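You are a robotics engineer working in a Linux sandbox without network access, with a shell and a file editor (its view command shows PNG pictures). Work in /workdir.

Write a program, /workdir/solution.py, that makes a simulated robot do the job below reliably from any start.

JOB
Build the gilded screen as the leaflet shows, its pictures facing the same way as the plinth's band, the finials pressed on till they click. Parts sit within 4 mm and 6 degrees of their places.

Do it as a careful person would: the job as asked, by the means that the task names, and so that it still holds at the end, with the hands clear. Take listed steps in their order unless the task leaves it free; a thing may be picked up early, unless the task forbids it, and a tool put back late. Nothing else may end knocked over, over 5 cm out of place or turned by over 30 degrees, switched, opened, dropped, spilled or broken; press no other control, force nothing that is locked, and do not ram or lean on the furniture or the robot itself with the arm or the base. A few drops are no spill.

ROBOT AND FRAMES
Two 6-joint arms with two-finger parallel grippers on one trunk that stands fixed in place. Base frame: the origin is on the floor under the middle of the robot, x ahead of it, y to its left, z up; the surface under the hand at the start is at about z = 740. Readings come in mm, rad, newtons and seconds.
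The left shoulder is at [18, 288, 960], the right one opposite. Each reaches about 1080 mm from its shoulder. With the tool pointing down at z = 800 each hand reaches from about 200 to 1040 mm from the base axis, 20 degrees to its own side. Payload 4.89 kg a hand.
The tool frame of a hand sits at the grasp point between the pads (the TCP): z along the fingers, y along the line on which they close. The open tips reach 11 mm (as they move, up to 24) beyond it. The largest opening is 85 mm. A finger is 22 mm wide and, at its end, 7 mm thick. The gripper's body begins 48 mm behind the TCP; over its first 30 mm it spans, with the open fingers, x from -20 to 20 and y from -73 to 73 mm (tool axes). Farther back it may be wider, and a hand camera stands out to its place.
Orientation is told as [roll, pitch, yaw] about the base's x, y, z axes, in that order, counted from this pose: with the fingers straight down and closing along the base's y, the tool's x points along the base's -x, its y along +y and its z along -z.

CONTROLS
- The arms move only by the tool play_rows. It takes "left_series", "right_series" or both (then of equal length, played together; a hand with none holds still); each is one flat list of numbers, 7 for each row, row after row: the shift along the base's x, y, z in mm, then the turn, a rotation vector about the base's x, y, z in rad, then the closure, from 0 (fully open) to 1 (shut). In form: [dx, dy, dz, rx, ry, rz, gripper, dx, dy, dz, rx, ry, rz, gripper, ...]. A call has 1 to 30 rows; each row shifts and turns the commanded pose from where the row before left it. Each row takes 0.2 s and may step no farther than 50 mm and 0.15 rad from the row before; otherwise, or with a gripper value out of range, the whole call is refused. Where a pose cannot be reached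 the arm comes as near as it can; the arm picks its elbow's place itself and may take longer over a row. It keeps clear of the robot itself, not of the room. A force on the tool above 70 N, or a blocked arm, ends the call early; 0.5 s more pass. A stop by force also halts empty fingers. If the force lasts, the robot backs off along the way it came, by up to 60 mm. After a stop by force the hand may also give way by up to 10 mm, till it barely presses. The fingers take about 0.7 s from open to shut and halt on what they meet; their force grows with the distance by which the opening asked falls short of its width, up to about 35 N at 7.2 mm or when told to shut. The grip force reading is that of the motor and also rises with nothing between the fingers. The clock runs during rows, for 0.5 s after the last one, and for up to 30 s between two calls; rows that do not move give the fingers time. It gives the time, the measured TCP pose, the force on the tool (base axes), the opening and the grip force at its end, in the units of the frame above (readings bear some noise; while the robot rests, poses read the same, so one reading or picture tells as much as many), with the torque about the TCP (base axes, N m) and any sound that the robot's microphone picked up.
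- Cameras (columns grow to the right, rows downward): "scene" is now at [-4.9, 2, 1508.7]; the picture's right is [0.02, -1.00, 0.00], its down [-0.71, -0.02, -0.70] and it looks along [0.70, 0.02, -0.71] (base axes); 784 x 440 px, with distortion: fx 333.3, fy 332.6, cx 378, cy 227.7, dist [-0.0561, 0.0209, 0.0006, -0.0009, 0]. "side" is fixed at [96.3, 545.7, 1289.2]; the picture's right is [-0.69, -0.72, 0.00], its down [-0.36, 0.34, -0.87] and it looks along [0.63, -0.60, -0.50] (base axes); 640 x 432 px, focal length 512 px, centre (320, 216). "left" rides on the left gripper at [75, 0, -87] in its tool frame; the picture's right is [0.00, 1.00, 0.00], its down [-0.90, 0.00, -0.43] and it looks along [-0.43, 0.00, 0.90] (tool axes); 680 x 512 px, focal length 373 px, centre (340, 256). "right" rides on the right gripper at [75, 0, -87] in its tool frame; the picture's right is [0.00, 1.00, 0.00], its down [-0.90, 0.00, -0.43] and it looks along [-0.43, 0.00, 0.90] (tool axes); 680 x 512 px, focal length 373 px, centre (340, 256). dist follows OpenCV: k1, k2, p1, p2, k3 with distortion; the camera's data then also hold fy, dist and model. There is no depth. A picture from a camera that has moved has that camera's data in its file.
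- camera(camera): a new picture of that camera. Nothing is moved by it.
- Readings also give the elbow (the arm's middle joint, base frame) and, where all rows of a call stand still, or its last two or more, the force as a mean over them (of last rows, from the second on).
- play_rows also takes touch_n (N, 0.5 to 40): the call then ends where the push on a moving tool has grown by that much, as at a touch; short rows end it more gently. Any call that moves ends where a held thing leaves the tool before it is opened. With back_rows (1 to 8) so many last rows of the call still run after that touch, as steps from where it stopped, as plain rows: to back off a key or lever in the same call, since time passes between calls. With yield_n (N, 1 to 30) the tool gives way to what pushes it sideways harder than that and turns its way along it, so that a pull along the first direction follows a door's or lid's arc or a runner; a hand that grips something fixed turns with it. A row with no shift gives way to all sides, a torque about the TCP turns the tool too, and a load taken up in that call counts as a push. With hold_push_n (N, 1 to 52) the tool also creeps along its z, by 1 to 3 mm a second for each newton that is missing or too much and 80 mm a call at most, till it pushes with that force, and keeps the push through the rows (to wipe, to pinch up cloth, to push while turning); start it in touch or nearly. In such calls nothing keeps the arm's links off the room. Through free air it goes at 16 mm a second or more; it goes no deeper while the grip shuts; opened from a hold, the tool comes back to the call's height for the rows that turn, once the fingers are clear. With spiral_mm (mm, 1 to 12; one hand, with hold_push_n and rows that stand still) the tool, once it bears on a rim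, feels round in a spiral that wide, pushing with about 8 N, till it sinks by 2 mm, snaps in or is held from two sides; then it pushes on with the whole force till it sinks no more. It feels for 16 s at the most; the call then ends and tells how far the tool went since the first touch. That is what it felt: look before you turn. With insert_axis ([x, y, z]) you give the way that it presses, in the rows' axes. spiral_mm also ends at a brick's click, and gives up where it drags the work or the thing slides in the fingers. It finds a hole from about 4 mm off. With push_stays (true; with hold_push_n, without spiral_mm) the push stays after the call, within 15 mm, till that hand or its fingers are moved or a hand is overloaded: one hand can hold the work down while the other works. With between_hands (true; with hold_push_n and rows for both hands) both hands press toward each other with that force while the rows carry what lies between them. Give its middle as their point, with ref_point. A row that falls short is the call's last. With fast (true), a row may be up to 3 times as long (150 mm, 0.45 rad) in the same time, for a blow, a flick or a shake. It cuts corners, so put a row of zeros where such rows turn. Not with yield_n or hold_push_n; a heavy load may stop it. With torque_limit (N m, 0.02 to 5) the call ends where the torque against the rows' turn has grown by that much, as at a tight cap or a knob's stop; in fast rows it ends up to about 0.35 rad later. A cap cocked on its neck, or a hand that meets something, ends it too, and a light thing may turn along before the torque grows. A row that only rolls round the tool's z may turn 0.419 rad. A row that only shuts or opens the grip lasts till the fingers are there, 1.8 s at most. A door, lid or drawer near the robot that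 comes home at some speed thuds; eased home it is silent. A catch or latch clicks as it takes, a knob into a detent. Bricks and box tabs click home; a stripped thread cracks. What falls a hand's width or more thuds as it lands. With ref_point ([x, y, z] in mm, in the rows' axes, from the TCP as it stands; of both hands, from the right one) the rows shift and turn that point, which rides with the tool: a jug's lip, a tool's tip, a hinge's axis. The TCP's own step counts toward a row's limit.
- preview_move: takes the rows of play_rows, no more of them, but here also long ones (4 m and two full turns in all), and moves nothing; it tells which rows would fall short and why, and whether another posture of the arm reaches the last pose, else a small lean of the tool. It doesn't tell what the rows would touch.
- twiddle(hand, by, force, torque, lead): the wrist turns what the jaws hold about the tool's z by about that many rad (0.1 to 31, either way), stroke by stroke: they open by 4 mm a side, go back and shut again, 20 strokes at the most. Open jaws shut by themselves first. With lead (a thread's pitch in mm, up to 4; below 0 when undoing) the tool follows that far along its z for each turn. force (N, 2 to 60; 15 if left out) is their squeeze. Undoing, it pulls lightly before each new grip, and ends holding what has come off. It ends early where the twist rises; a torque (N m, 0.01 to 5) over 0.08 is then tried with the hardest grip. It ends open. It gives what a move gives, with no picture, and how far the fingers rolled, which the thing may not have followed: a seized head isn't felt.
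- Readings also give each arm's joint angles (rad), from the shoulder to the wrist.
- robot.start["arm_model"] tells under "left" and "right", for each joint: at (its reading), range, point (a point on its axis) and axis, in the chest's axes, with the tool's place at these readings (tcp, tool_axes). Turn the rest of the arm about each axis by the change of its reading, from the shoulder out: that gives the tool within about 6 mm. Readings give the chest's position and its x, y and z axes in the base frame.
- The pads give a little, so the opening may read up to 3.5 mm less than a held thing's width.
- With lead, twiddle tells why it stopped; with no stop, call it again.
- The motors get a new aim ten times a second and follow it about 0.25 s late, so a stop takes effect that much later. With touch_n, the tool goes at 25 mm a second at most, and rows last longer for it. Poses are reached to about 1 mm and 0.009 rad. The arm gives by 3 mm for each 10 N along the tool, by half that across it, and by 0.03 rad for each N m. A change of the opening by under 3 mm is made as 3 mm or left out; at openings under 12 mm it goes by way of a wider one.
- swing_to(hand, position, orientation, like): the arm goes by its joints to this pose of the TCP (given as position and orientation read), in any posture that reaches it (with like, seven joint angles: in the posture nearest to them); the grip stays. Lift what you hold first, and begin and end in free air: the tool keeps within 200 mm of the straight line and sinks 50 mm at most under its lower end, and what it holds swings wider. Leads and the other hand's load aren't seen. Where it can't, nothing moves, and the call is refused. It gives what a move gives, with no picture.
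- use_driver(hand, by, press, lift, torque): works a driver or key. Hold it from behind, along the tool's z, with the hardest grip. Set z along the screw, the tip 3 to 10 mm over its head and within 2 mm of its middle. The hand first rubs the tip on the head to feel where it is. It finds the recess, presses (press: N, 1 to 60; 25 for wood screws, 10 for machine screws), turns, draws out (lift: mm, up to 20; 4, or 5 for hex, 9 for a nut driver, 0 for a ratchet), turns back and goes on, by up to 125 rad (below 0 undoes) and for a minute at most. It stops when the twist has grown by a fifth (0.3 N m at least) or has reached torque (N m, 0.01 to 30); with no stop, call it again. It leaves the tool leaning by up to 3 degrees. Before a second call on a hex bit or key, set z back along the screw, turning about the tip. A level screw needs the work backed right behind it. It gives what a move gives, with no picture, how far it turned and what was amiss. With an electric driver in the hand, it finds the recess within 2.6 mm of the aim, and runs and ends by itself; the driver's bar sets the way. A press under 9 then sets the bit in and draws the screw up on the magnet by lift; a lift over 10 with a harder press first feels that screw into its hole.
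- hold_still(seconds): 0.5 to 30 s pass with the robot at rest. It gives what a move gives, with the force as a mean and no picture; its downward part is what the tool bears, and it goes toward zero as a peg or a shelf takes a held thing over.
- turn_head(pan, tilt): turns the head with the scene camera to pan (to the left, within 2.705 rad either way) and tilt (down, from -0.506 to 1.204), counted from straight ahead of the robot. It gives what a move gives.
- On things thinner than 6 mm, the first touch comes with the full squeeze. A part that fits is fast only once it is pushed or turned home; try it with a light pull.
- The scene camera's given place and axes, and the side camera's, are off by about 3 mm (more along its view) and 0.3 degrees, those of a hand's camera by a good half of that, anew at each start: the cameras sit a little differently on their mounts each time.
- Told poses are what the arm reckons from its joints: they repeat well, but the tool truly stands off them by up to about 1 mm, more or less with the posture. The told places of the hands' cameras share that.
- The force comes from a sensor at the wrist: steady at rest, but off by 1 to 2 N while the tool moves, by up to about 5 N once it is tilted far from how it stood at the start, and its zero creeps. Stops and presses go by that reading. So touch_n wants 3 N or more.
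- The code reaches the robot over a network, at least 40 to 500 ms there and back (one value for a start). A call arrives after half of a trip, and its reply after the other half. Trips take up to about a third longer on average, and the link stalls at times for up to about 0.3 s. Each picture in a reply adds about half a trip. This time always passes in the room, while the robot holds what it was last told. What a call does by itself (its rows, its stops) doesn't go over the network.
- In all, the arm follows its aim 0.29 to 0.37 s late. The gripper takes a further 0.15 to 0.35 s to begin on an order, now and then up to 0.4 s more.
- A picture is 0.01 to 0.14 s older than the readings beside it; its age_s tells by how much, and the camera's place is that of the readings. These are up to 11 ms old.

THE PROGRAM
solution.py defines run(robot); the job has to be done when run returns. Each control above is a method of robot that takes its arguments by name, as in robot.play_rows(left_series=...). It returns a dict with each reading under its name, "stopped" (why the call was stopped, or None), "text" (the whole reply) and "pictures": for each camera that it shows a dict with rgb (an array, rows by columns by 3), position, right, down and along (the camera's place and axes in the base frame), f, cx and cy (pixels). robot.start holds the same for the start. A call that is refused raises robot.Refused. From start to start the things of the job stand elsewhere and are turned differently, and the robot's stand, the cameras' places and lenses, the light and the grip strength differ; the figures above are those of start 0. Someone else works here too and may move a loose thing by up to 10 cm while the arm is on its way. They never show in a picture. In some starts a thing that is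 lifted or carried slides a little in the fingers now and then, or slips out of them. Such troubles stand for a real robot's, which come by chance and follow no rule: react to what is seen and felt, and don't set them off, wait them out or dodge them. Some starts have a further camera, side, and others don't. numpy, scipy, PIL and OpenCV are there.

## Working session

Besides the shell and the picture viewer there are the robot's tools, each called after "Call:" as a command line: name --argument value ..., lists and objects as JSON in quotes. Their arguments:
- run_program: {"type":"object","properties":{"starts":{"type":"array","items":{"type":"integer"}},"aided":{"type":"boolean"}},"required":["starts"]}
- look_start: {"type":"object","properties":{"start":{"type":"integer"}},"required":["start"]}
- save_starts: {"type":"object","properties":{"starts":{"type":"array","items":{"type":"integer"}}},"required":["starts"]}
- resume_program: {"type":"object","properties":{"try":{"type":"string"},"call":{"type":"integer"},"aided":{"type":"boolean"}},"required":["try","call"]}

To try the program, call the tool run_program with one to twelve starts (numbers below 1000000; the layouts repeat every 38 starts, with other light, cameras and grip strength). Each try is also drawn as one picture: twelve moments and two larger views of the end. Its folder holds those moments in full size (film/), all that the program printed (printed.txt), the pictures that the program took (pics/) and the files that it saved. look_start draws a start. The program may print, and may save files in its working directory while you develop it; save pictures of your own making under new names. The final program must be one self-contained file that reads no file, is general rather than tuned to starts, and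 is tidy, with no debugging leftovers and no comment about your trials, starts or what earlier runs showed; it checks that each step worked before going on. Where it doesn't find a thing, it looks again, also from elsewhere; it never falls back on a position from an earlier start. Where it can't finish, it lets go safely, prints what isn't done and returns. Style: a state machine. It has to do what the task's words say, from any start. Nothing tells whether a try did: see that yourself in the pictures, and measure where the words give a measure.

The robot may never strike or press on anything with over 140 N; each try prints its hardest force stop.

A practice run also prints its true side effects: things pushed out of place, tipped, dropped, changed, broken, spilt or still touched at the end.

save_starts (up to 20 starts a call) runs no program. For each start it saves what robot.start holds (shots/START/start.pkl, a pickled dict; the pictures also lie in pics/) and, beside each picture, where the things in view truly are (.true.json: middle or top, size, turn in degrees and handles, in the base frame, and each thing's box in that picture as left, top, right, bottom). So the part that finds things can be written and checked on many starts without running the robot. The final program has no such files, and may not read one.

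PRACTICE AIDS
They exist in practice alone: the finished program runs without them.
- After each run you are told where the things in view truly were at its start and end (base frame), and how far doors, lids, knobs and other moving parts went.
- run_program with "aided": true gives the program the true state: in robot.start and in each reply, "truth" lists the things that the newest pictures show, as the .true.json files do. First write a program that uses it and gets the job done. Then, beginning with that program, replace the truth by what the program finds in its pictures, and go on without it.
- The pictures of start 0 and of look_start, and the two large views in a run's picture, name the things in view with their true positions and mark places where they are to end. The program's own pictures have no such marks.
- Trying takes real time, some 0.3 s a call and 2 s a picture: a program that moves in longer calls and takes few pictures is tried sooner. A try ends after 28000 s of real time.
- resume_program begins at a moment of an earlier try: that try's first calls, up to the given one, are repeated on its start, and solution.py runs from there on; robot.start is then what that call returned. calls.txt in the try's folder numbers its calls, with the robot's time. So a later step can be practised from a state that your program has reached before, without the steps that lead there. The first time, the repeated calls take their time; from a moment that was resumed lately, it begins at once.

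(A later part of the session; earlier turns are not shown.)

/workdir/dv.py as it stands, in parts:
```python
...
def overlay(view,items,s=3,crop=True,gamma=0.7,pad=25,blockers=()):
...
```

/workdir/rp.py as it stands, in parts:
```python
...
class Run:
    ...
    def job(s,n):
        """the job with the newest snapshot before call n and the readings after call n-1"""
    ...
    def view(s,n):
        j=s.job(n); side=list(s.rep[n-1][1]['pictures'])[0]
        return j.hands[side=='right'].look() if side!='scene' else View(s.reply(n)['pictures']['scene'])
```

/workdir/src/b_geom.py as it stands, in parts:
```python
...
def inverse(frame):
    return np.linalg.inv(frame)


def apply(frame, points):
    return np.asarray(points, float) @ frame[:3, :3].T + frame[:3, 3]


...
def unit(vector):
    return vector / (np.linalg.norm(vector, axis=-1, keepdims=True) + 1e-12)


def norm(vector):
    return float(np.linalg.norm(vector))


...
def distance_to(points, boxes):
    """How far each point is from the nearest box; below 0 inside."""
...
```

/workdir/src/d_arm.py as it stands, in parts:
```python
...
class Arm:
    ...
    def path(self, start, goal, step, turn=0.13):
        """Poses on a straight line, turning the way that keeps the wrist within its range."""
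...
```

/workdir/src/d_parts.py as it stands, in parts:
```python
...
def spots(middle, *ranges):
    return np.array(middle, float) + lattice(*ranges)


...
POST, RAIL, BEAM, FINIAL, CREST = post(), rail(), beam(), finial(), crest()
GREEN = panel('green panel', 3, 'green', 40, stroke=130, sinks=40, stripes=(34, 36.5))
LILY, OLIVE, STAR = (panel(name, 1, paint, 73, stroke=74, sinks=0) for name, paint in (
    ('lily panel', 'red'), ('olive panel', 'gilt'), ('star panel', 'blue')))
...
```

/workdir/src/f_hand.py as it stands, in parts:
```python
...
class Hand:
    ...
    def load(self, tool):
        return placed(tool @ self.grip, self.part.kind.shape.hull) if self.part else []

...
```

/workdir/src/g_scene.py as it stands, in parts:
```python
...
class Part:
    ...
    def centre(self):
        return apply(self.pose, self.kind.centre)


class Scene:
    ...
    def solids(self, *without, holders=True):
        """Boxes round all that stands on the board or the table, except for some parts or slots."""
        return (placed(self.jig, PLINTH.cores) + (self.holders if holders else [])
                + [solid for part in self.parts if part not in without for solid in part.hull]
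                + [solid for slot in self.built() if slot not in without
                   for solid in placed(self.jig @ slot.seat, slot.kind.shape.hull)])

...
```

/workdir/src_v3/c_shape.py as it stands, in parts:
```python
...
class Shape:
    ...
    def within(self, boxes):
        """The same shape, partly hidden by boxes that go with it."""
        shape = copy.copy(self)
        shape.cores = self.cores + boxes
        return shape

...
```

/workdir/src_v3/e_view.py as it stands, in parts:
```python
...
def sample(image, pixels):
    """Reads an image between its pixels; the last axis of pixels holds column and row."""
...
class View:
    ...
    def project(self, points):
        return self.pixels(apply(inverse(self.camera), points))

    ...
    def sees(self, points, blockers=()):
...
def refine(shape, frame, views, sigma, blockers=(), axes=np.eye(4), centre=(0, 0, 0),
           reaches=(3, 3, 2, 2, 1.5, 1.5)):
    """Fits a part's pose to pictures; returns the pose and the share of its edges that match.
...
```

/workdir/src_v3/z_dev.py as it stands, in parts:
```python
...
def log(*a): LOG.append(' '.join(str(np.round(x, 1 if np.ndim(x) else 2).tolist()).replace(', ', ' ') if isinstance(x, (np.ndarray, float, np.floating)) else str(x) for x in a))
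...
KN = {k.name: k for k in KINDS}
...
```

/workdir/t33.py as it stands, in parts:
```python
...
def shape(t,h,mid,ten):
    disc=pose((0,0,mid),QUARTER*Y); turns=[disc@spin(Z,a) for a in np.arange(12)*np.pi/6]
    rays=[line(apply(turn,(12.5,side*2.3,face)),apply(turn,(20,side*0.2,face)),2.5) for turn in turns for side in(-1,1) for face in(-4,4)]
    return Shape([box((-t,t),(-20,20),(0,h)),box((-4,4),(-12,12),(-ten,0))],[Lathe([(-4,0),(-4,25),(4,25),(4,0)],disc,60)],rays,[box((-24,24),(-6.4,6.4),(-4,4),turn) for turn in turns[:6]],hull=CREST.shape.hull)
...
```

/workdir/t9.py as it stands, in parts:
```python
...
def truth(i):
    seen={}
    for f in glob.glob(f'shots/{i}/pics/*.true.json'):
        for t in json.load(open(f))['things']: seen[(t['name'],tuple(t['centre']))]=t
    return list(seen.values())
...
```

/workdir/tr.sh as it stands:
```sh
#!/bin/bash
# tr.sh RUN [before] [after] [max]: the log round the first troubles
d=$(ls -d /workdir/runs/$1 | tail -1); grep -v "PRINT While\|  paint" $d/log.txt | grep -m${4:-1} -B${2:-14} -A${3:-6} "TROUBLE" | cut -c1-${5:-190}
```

View /workdir/v/o.png

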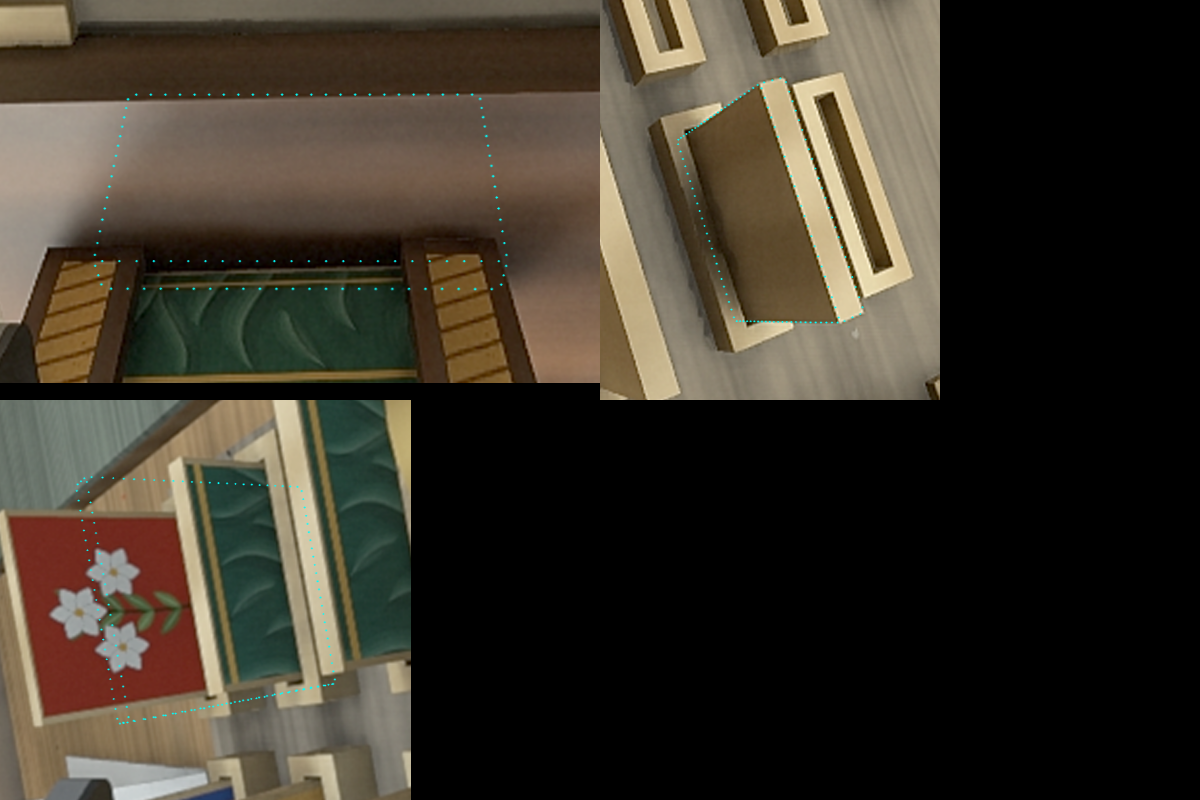

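```bash
cd /workdir && cat lg.sh; ./lg.sh 017_start18 "search|lily|TROUBLE|PRINT" 200 | head -50; cat t9.py | head -30; python - <<'E'
import json,glob
for i in range(0,38,3):
    f=sorted(glob.glob(f'/workdir/shots/{i}/pics/*scene*.true.json'))
    d=json.load(open(f[0]))
    d=d if isinstance(d,list) else d.get('things',d)
    if i==0: print(str(d)[:1500])
E
```

```text
#!/bin/bash
# lg.sh RUN [pattern] : the log without calls
d=$(ls -d /workdir/runs/$1* | tail -1); grep -v "^   #" $d/log.txt | grep -E "${2:-.}" | cut -c1-${3:-200}
  search post False [([80.0, 251.0, 61.0], 0.54), ([81.0, 361.0, 61.0], 0.53), ([80.0, 195.0, 62.0], 0.51), ([80.0, 306.0, 62.0], 0.5)] 6s
  search green panel False [([38.0, -342.0, -7.0], 0.66), ([-18.0, -342.0, -7.0], 0.65), ([-18.0, -242.0, -6.0], 0.64)] 2s
  search lily panel False [([48.0, -339.0, 2.0], 0.51)] 1s
  search star panel False [([92.0, -243.0, 11.0], 0.56)] 1s
  search olive panel False [([38.0, -243.0, 10.0], 0.62)] 3s
  search crest False [([-77.0, -342.0, 12.0], 0.65)] 3s
  search beam False [([-109.0, 25.0, -18.0], 0.48)] 6s
  search rail False [([112.0, 425.0, -33.0], 0.67), ([14.0, 397.0, -23.0], 0.61), ([-16.0, 239.0, -23.0], 0.59)] 12s
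  search finial False [([-147.0, 353.0, -20.0], 0.69), ([-200.0, 165.0, -34.0], 0.64), ([104.0, 122.0, -22.0], 0.55), ([83.0, 35.0, -20.0], 0.5)] 5s
  follow lily panel False q 0.29 [0.0 -0.0 0.0 -0.0 0.0 0.0]
  search lily panel False [([96.0, -344.0, 10.0], 0.62)] 1s
  search beam False [([-107.0, 23.0, -21.0], 0.51)] 6s
  PRINT Looking for the rail again.
  search rail False [] 4s
  search rail  [] 0s
  follow lily panel True q 0.55 [0.4 -0.1 0.3 -0.1 -0.5 -0.3]
  search beam False [([-106.0, 22.0, -20.0], 0.5)] 5s
  search rail False [([107.0, 424.0, -33.0], 0.65)] 6s
  search finial False [([-152.0, 350.0, -21.0], 0.67), ([104.0, 122.0, -22.0], 0.63), ([76.0, 27.0, -21.0], 0.74), ([-201.0, 159.0, -33.0], 0.68)] 2s
  PRINT Looking for the rail again.
  search rail False [] 3s
  search rail  [] 0s
  follow lily panel True q 0.43 [-7.9 0.7 1.6 0.7 6.2 1.0]
  search beam False [([-106.0, 21.0, -21.0], 0.49)] 6s
  search rail False [([108.0, 423.0, -35.0], 0.63)] 6s
  PRINT Looking for the rail again.
  search rail False [([109.0, 423.0, -35.0], 0.42)] 4s
  PRINT Looking for the rail again.
  search rail False [] 4s
  search rail  [] 0s
  follow lily panel True q 0.61 [0.2 -0.1 -1.4 -0.0 0.0 -0.9]
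  search rail False [([108.0, 425.0, -32.0], 0.63)] 7s
  PRINT Looking for the rail again.
  search rail False [([-134.0, -201.0, -21.0], 0.54)] 3s
  plan lily panel 82.0 cost 1.22 sink 0 from [94.3 -345.1 11.3] [('right', 8, 30, [0.0, 1.1, 77.0], [0.0, -0.26, -0.97])]
  follow lily panel True q 0.64 [1.2 0.5 -0.1 -0.0 -0.0 0.5]
  follow lily panel True q 0.63 [-1.0 0.3 0.8 -0.0 -0.0 -0.3]
  TROUBLE the crest did not go in
  PRINT While trying to lower the part by touch: the crest did not go in.
  PRINT The screen is built.
from dv import *
def truth(i):
    seen={}
    for f in glob.glob(f'shots/{i}/pics/*.true.json'):
        for t in json.load(open(f))['things']: seen[(t['name'],tuple(t['centre']))]=t
    return list(seen.values())
if __name__=='__main__':
  S={}; leaf=[]
  for i in range(38):
    s=pickle.load(open(f'shots/{i}/start.pkl','rb')); T=truth(i)
    o=np.array([t for t in T if t['name']=='sun crest'][0]['centre'])-[639,-390,789]; P=o+[714,-45,782]
    for c in('left','right','scene'):
        v=View(s['pictures'][c])
        def col(pts):
            pts=np.array(pts,float).reshape(-1,3); px=v.project(pts); ok=v.inside(px)&((px[:,1]<300)|(abs(px[:,0]-340)<110)|(c=='scene'))&(px[:,1]<470)
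            if ok.sum()==0: return None
            return np.median(np.stack([sample(v.gold,px[ok]),sample(v.red,px[ok]),sample(v.light,px[ok])],1),0)
        b=col(P+[-100,0,-30]+lattice((X,30,10),(Y,350,20)))
        if b is None: continue
        S.setdefault((c,'board'),[]).append(b)
        it={'table':P+[-205,0,-42]+lattice((Y,350,20)),'plinth':P+[-25,0,0]+lattice((Y,130,20)),'clamp':P+[[-56,140,-24],[-56,-140,-24]],'leaf':P+[[175,90,10]],'cloth':P+[[60,520,0]]}
        for t in T:
            k=t['name']; ce=np.array(t['centre'])
            if k=='grooved post': it['pin']=ce+[0,0,75]
            elif 'panel' in k: it[k]=ce+[-4,0,8]+lattice((Y,24,8),(Z,4,4))
            elif k=='top beam': it[k]=ce+[0,0,9]+lattice((np.array([np.cos(np.radians(t['yaw'])),np.sin(np.radians(t['yaw'])),0]),100,20))
            else: it[k]=ce+lattice((X,6,3),(Y,6,3))
        for k,p in it.items():
            r=col(p)
            if r is not None: S.setdefault((c=='scene',k),[]).append(r-b)
[{'name': 'grooved post', 'centre': [794.0, 315.0, 848.0], 'size': [22.0, 22.0, 180.0], 'yaw': -90.0, 'tilt': 0, 'foot_top_z': [758.0, 938.0], 'box': [275, 170, 292, 213]}, {'name': 'grooved post', 'centre': [794.0, 260.0, 848.0], 'size': [22.0, 22.0, 180.0], 'yaw': -90.0, 'tilt': 0, 'foot_top_z': [758.0, 938.0], 'box': [294, 170, 309, 213]}, {'name': 'grooved post', 'centre': [794.0, 205.0, 848.0], 'size': [22.0, 22.0, 180.0], 'yaw': -90.0, 'tilt': 0, 'foot_top_z': [758.0, 938.0], 'box': [313, 187, 325, 213]}, {'name': 'grooved post', 'centre': [794.0, 150.0, 848.0], 'size': [22.0, 22.0, 180.0], 'yaw': -90.0, 'tilt': 0, 'foot_top_z': [758.0, 938.0], 'box': [330, 177, 341, 214]}, {'name': 'short green panel', 'centre': [754.0, -390.0, 776.0], 'size': [68.0, 8.0, 40.0], 'yaw': -90.0, 'tilt': 0, 'foot_top_z':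 [756.0, 796.0], 'box': [494, 217, 518, 227]}, {'name': 'gilded rail', 'centre': [657.0, 160.0, 760.0], 'size': [68.0, 18.0, 16.0], 'yaw': -162.0, 'tilt': 0, 'foot_top_z': [752.0, 768.0], 'box': [325, 236, 334, 255]}, {'name': 'short green panel', 'centre': [699.0, -290.0, 776.0], 'size': [68.0, 8.0, 40.0], 'yaw': -90.0, 'tilt': 0, 'foot_top_z': [756.0, 796.0], 'box': [466, 229, 490, 238]}, {'name': 'gilded rail', 'centre': [659.0, 238.0, 760.0], 'size': [68.0, 18.0, 16.0], 'yaw': 178.0, 'tilt': 0, 'foot_top_z': [752.0, 768.0], 'box': [299, 236, 309, 255]}, {'name': 'short green panel', 'centre': [699.0, -390.0, 776.0], 'size': [68.0, 8.0, 40.0], 'yaw': -90.0, 'tilt': 0, 'f
```

```bash
cd /workdir && cat > t50.py <<'E'
from t9 import *
import collections
C=collections.defaultdict(list)
for i in range(38):
    for t in truth(i):
        if 'panel' in t['name'] or 'crest' in t['name'] or 'post' in t['name'] or 'plinth' in t['name']: C[t['name']].append((t['yaw'],t['tilt']))
for k,v in C.items(): print(k,collections.Counter(v))
E
OMP_NUM_THREADS=1 python t50.py; ./tr.sh 017_start18 12 3 2 190 2>/dev/null | head -5; grep -n "Looking for the rail" runs/017_start18/log.txt; grep -v "^   #" runs/017_start18/log.txt | grep -n -B8 "Looking for the rail" | cut -c1-220 | head -70
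```

```text
grooved post Counter({(-90.0, 0): 152})
short green panel Counter({(-90.0, 0): 114})
lily panel Counter({(-90.0, 0): 38})
olive panel Counter({(-90.0, 0): 38})
star panel Counter({(-90.0, 0): 38})
sun crest Counter({(-90.0, 0): 38})
   #819 camera {'camera': 'left'}
  measure 2 q 0.62 off [-32.0 -2.4 23.5 0.2 0.7 1.8] moved [0.6 -0.7 1.3 0.3 0.6 1.9] anchor [0.2 0.3] jig [614.7 7.8 781.7 -0.1] 2s
   #820 r 10 rows [32.0 3.0 -8.0] {'touch_n': 8} -> [615.3 16.5 999.5] F [-0.9 -0.4 -0.3] w 7.6  
   #821 r 2 rows [-1.0 -1.0 1.0] {'touch_n': 8} -> [614.3 15.3 1000.9] F [0.0 0.2 -0.1] w 7.6  
   #822 camera {'camera': 'right'}
556:  PRINT Looking for the rail again.
634:  PRINT Looking for the rail again.
717:  PRINT Looking for the rail again.
737:  PRINT Looking for the rail again.
831:  PRINT Looking for the rail again.
197-CHECK call 343 t 726.7 real 1285
198-  measure 2 q 0.74 off [0.0 -0.7 -0.6 0.2 0.6 0.5] moved [-0.4 -0.7 -1.2 0.2 0.6 0.7] anchor [-0.6 0.2] jig [616.1 5.5 782.7 0.4] 1s
199-  paint 0.75
200-CHOOSE call 345 t 726.7 real 1288
201-  plan rail 82.0 cost 2.48 sink 0 from [114.3 423.6 -34.3] [('left', 68, 85.0, [0.0, 0.0, 19.3], [0.0, 0.0, -1.0])]
202-APPROACH call 345 t 726.7 real 1395
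203-  paint 0.0
204-  follow rail False q 0.45 [0.0 0.0 0.0 0.0 0.0 -0.0]
205:  PRINT Looking for the rail again.
--
228-  search beam False [([-106.0, 22.0, -20.0], 0.5)] 5s
229-  search rail False [([107.0, 424.0, -33.0], 0.65)] 6s
230-  search finial False [([-152.0, 350.0, -21.0], 0.67), ([104.0, 122.0, -22.0], 0.63), ([76.0, 27.0, -21.0], 0.74), ([-201.0, 159.0, -33.0], 0.68)] 2s
231-CHOOSE call 396 t 849.3 real 1574
232-  plan rail 82.0 cost 2.95 sink 0 from [107.5 424.2 -33.0] [('left', 68, 85.0, [4.6, 0.0, 25.2], [-0.26, 0.0, -0.97])]
233-APPROACH call 396 t 849.3 real 1626
234-  paint 0.2
235-  follow rail False q 0.56 [0.0 0.0 0.0 -0.0 -0.0 0.0]
236:  PRINT Looking for the rail again.
--
261-  search rail False [([108.0, 423.0, -35.0], 0.63)] 6s
262-CHOOSE call 444 t 965.2 real 1808
263-  plan rail 82.0 cost 4.33 sink 0 from [108.3 423.1 -35.0] [('left', 68, 85.0, [-4.6, 0.0, 25.2], [0.26, 0.0, -0.97])]
264-APPROACH call 444 t 965.2 real 1887
265-  paint 1.0
266-  follow rail True q 0.54 [-2.0 -2.5 -0.7 0.0 -0.0 0.9]
267-  paint 0.7
268-  follow rail False q 0.33 [0.0 0.0 0.0 0.0 0.0 -0.0]
269:  PRINT Looking for the rail again.
270-SEARCH call 448 t 1005.9 real 1915
271-  search rail False [([109.0, 423.0, -35.0], 0.42)] 4s
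272-CHOOSE call 458 t 1029.9 real 1970
273-  plan rail 82.0 cost 4.92 sink 0 from [108.6 423.1 -35.0] [('left', 68, 85.0, [3.7, 0.0, 21.8], [-0.26, 0.0, -0.97])]
274-APPROACH call 458 t 1029.9 real 2034
275-  paint 0.3
276-  follow rail False q 0.56 [0.0 0.0 0.0 -0.0 0.0 0.0]
277:  PRINT Looking for the rail again.
--
303-  plan rail 82.0 cost 5.84 sink 0 from [107.7 424.9 -32.4] [('left', 68, 85.0, [4.6, 0.0, 25.2], [-0.26, 0.0, -0.97])]
304-APPROACH call 505 t 1143.9 real 2259
305-  paint 1.0
306-  follow rail True q 0.67 [5.6 3.2 -3.9 -0.1 -14.0 1.1]
307-  paint 0.55
308-  follow rail True q 0.41 [-0.8 -1.9 2.8 -3.9 3.0 -0.1]
309-GRASP call 509 t 1183.7 real 2287
310-SET_DOWN call 513 t 1192.8 real 2295
311:  PRINT Looking for the rail again.
```

```bash
cd /workdir && cat > t51.py <<'E'
from cases import *
r=Run('017_start18'); ims=[]
for c in (345,396,444,458):
    j=r.job(c+1); p=[p for p in j.scene.parts if p.kind is RAIL and apply(inverse(j.scene.jig),p.centre)[1]>415][0]
    for n in [n for n in r.files if c<n<c+5]:
        v=r.view(n); im=overlay(v,[(RAIL.shape,p.pose)],s=3,pad=50); s=min(330/im.shape[0],400/im.shape[1]); im=cv2.resize(im,None,fx=s,fy=s); ims.append(np.pad(im,((0,330-im.shape[0]),(0,400-im.shape[1]),(0,0)))); print(c,n)
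ims+=[0*ims[0]]*(-len(ims)%3)
cv2.imwrite('v/o.png',np.vstack([np.hstack(ims[i:i+3]) for i in range(0,len(ims),3)]))
from t9 import truth
print([ (t['centre'],t['yaw'],t['tilt'],t['size']) for t in truth(18) if 'rail' in t['name']], j.scene.jig[:3,3])
E
OMP_NUM_THREADS=1 python t51.py
```

```text
396 398
444 446
444 448
458 460
[([627.0, 401.0, 760.0], -107.0, 0, [68.0, 18.0, 16.0]), ([726.0, 429.0, 748.0], 173.0, 0, [68.0, 18.0, 16.0]), ([597.0, 243.0, 760.0], 89.0, 0, [68.0, 18.0, 16.0])] [615.57458752   7.42708193 782.23595573]
```

View /workdir/v/o.png

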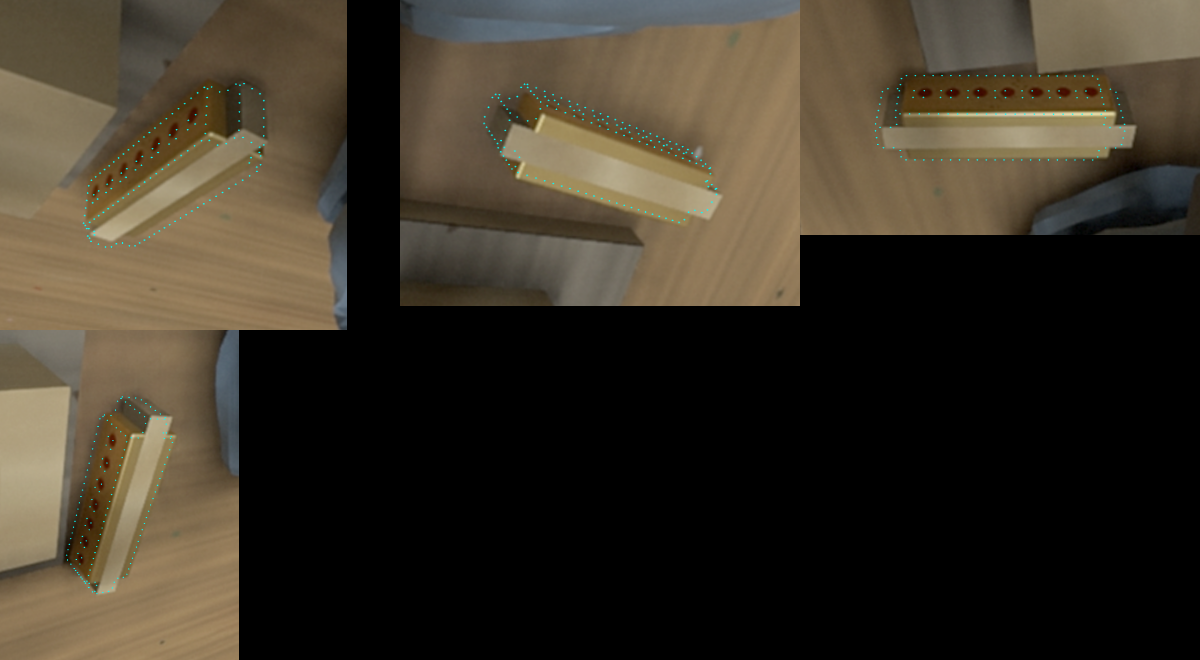

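```bash
cd /workdir && grep -h "TROUBLE" runs/01[4-7]*/log.txt | sed 's/[0-9]\+/N/g' | sort | uniq -c | sort -rn; grep -h "  paint" runs/01[67]*/log.txt | awk '{printf "%.1f\n",$2}' | sort | uniq -c | tr '\n' ';'; echo; for r in runs/01[67]*; do grep -v "^   #" $r/log.txt | grep -A1 -E "  paint 0\.[0-5]" | grep -E "follow|paint" | paste - - 2>/dev/null| cut -c1-90 | sed "s|^|$(basename $r) |"; done | head -60
```

```text
     26   TROUBLE the left hand fell short of its goal: None
     22   TROUBLE no free way for the left hand
     16   TROUBLE the green panel stuck on its way down
     12   TROUBLE the right hand fell short of its goal: None
      6   TROUBLE no free way for the right hand
      4   TROUBLE the crest did not go in
      3   TROUBLE the post could not be lined up
      2   TROUBLE the post did not go in
      1   TROUBLE the star panel stuck on its way down
      1   TROUBLE the right hand fell short of its goal: stopped in row N (right hand): the force on the tool passed its limit at N N (the readings are from after the stop); the commanded pose is now the measured one
      1   TROUBLE the right hand fell short of its goal: stopped in row N (right hand): the force on the tool changed by as much as was asked; the commanded pose now lies on the row's line, as far along as the tool got
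      1   TROUBLE the left hand fell short of its goal: stopped in row N (left hand): the held thing left the tool; the commanded pose is now the measured one
     30 0.0;      4 0.2;      3 0.3;      5 0.4;     12 0.5;      8 0.6;     36 0.7;    117 0.8;    117 0.9;    932 1.0;
016_start1   paint 0.5	  follow rail True q 0.62 [-0.9 -1.1 0.4 -1.2 -0.3 -0.3]
016_start1   paint 0.5	  follow rail True q 0.66 [0.2 1.8 2.4 0.4 -1.1 0.3]
016_start10   paint 0.2	  follow rail True q 0.76 [-0.2 0.0 -1.0 -0.1 1.4 1.0]
016_start10   paint 0.5	  follow rail True q 0.58 [0.5 0.3 0.5 0.0 -1.3 -1.0]
016_start5   paint 0.38	  follow lily panel False q 0.41 [-0.0 0.0 0.0 -0.0 -0.0 -0.0]
016_start6   paint 0.5	  follow rail True q 0.74 [0.2 -0.0 -0.6 0.7 1.7 0.3]
016_start6   paint 0.52	  follow finial True q 0.74 [0.0 -0.1 -0.1 -0.8 -0.6 -0.1]
016_start6   paint 0.38	  follow finial True q 0.75 [-0.5 0.2 0.0 0.3 -0.5 -0.1]
016_start7   paint 0.58	  follow post True q 0.69 [-2.5 1.7 0.3 0.0 0.0 0.2]
016_start7   paint 0.53	  follow post False q 0.22 [0.0 0.0 0.0 -0.0 -0.0 0.0]
016_start7   paint 0.5	  follow post False q 0.22 [0.0 -0.0 0.0 -0.0 -0.0 -0.0]
016_start7   paint 0.2	  follow rail False q 0.33 [0.0 0.0 0.0 -0.0 -0.0 0.0]
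016_start7   paint 0.0	  follow beam False q 0.22 [0.0 0.0 0.0 -0.0 -0.0 0.0]
016_start7   paint 0.0	  follow finial False q 0.07 [0.0 -0.0 -0.0 -0.0 0.0 0.0]
016_start7   paint 0.33	  follow finial False q 0.13 [0.0 0.0 0.0 0.0 -0.0 -0.0]
016_start7   paint 0.17	  follow rail False q 0.18 [0.0 0.0 0.0 0.0 -0.0 -0.0]
016_start7   paint 0.0	  follow finial False q 0.22 [0.0 0.0 0.0 0.0 -0.0 0.0]
016_start7   paint 0.0	  follow star panel False q 0.16 [-0.0 0.0 0.0 0.0 -0.0 -0.0]
016_start7   paint 0.0	  follow olive panel False q 0.31 [0.0 -0.0 0.0 -0.0 -0.0 0.0]
016_start7   paint 0.0	  follow finial False q 0.06 [-0.0 0.0 0.0 -0.0 0.0 -0.0]
016_start7   paint 0.0	  follow lily panel False q 0.2 [0.0 0.0 0.0 0.0 -0.0 -0.0]
016_start7   paint 0.0	  follow star panel True q 0.71 [-0.7 -1.2 0.4 0.4 0.8 -1.4]
016_start7   paint 0.4	  follow rail False q 0.33 [-0.0 0.0 0.0 -0.0 -0.0 0.0]
016_start7   paint 0.0	  follow crest False q 0.13 [-0.0 0.0 0.0 -0.0 0.0 0.0]
016_start7   paint 0.55	  follow star panel False q 0.28 [0.0 0.0 0.0 -0.0 -0.0 0.0]
016_start7   paint 0.38	  follow olive panel False q 0.35 [0.0 0.0 0.0 0.0 -0.0 -0.0]
016_start7   paint 0.0	  follow lily panel False q 0.34 [0.0 -0.0 0.0 0.0 0.0 0.0]
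016_start8   paint 0.5	  follow rail True q 0.63 [-2.0 0.7 2.1 0.0 -0.0 0.8]
017_start12   paint 0.5	  follow rail True q 0.62 [-0.6 2.1 -0.3 0.0 -0.0 0.2]
017_start14   paint 0.0	  paint 0.0
017_start14   paint 0.0	  follow olive panel True q 0.68 [0.2 0.0 -0.0 -0.0 -0.0 0.0]
017_start14   paint 0.0	  follow green panel False q 0.38 [0.0 0.0 0.0 0.0 0.0 0.0]
017_start14   paint 0.5	  follow finial True q 0.62 [-0.7 0.1 0.3 -1.8 -2.0 -0.3]
017_start14   paint 0.0	  follow lily panel True q 0.84 [0.0 0.1 0.1 -0.0 0.0 -0.1]
017_start14   paint 0.0	  follow star panel True q 0.81 [-0.0 -0.1 -0.3 -0.0 0.0 0.0]
017_start14   paint 0.0	  follow olive panel True q 0.83 [-0.0 0.1 -0.3 -0.0 0.0 0.0]
017_start14   paint 0.38	  follow finial True q 0.77 [-0.8 0.4 0.4 -1.1 -2.6 0.4]
017_start14   paint 0.0	  paint 0.5
017_start14   follow olive panel True q 0.65 [-0.2 -0.2 0.1 0.0 -0.0 -0.8]	
017_start15   paint 0.35	  follow rail False q 0.05 [0.0 0.0 0.0 -0.0 -0.0 -0.0]
017_start17   paint 0.55	  follow post True q 0.72 [-0.2 -0.1 0.5 -0.0 -0.0 -0.8]
017_start18   paint 0.0	  follow rail False q 0.45 [0.0 0.0 0.0 0.0 0.0 -0.0]
017_start18   paint 0.2	  follow rail False q 0.56 [0.0 0.0 0.0 -0.0 -0.0 0.0]
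017_start18   paint 0.3	  follow rail False q 0.56 [0.0 0.0 0.0 -0.0 0.0 0.0]
017_start18   paint 0.0	  follow olive panel True q 0.71 [-0.2 0.1 -0.2 0.0 -0.0 -0.3]
017_start18   paint 0.55	  follow rail True q 0.41 [-0.8 -1.9 2.8 -3.9 3.0 -0.1]
017_start19   paint 0.47	  follow green panel False q 0.48 [0.0 0.0 0.0 0.0 -0.0 0.0]
017_start19   paint 0.0	  follow olive panel True q 0.68 [0.0 -0.4 0.3 0.0 0.0 0.4]
017_start19   paint 0.0	  follow olive panel True q 0.74 [-0.6 1.0 -0.4 -0.0 0.0 -0.3]
```

```bash
cd /workdir && grep -l "left the tool" runs/01*/log.txt; cat > t52.py <<'E'
from cases import *
import re,pickle
out=[]
for d in sorted(glob.glob('runs/01[67]_start*')):
    name=os.path.basename(d); r=Run(name); state=None
    for l in open(d+'/log.txt'):
        if l[0].isupper(): state=l.split()[0]
        m=re.match(r'  plan (.*) (-?[\d.]+) cost .* from \[(.*?)\]',l)
        if m: k=KN[m[1]]; fr=np.array(m[3].split(),float)
        m=re.match(r"   #(\d+) camera",l)
        if m and state=='APPROACH' and k in (RAIL,GREEN,LILY,OLIVE,STAR,FINIAL,BEAM):
            n=int(m[1])
            if n not in r.files: continue
            j=r.job(n); s=j.scene; ps=[p for p in s.parts if p.kind is k and norm(apply(inverse(s.jig),p.centre)-fr)<3]
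            if not ps: continue
            p=ps[0]; v=r.view(n); sol=[x for x in s.solids(p) if distance_to(p.centre[None],[x])[0]>0]
            f,q=refine(k.shape.within(p.holder),p.pose,[v],[2,2,2,.02,.02,.03],sol,centre=k.centre,reaches=(5,3,3,2,1.5))
            if q<0.5: continue
            if k is RAIL: faces={'strip+':(spots((0,0,16),(Y,28,7)),Z),'strip-':(spots((0,0,0),(Y,28,7)),-Z),'sh+':(spots((0,0,16),(Y,21,7))[:,None]+[[-6.5,0,0],[6.5,0,0]],Z),'side-':(spots((-9,0,8),(Y,21,7))[:,None]+[[0,0,-4.5],[0,0,4.5]],-X),'side+':(spots((9,0,8),(Y,21,7))[:,None]+[[0,0,-4.5],[0,0,4.5]],X)}
            else: faces={a+str(i):(b,c) for i,(a,b,c) in enumerate(k.paints)}
            for nm,(pts,nr) in faces.items():
                pts=apply(f,pts.reshape(-1,3)); keep=v.sees(pts,sol)
                if nr is not None: keep&=unit(v.eye-pts)@(f[:3,:3]@nr)>0.2
                if keep.sum()>2: out.append((name,k.name,nm,np.median(sample(v.tint,v.project(pts[keep]))-v.neutral,0),np.array(v.neutral)))
pickle.dump(out,open('v/tints.pkl','wb'))
import collections
C=collections.defaultdict(list)
for name,k,nm,t,_ in out: C[k,nm].append(t)
np.set_printoptions(precision=2,suppress=True,linewidth=200)
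for key,t in sorted(C.items()):
    t=np.array(t); print(key,len(t),*['%s %s'%(a,np.percentile(t[:,i],[0,5,50,95,100])) for i,a in enumerate('grl')])
E
time OMP_NUM_THREADS=1 python t52.py
```

```text
runs/016_start6/log.txt
('beam', 'dark1') 18 g [-0.14 -0.14 -0.13 -0.11 -0.1 ] r [0.04 0.05 0.1  0.21 0.22] l [-0.61 -0.53 -0.35 -0.27 -0.2 ]
('finial', 'gilt0') 82 g [0.   0.29 0.31 0.34 0.42] r [-0.06  0.04  0.08  0.18  0.28] l [-0.73 -0.23  0.24  0.61  0.8 ]
('green panel', 'green0') 45 g [0.55 0.56 0.6  0.63 0.64] r [-0.65 -0.64 -0.6  -0.55 -0.52] l [-1.12 -1.01 -0.89 -0.74 -0.7 ]
('lily panel', 'red0') 11 g [-0.8  -0.8  -0.77 -0.76 -0.76] r [1.05 1.06 1.09 1.11 1.11] l [-0.72 -0.72 -0.65 -0.58 -0.55]
('olive panel', 'gilt0') 11 g [0.33 0.33 0.34 0.35 0.35] r [0.22 0.22 0.23 0.25 0.25] l [-0.36 -0.35 -0.3  -0.19 -0.13]
('rail', 'sh+') 69 g [0.15 0.19 0.3  0.33 0.38] r [-0.09  0.05  0.1   0.16  0.23] l [-0.38 -0.25  0.06  0.55  0.68]
('rail', 'side+') 17 g [0.24 0.29 0.35 0.38 0.38] r [0.18 0.19 0.22 0.32 0.38] l [-0.76 -0.75 -0.46 -0.26 -0.25]
('rail', 'side-') 18 g [0.02 0.15 0.34 0.39 0.48] r [0.18 0.18 0.22 0.31 0.36] l [-1.03 -0.76 -0.44 -0.1  -0.07]
('rail', 'strip+') 69 g [0.05 0.09 0.13 0.32 0.39] r [-0.06  0.04  0.07  0.15  0.23] l [-0.39 -0.09  0.19  0.54  0.65]
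('rail', 'strip-') 1 g [0.13 0.13 0.13 0.13 0.13] r [0.09 0.09 0.09 0.09 0.09] l [-0.67 -0.67 -0.67 -0.67 -0.67]
('star panel', 'blue0') 11 g [-0.28 -0.28 -0.27 -0.26 -0.25] r [-0.52 -0.51 -0.48 -0.47 -0.47] l [-0.75 -0.75 -0.67 -0.62 -0.61]
real	0m34.310s
user	0m33.262s
sys	0m0.380s
```

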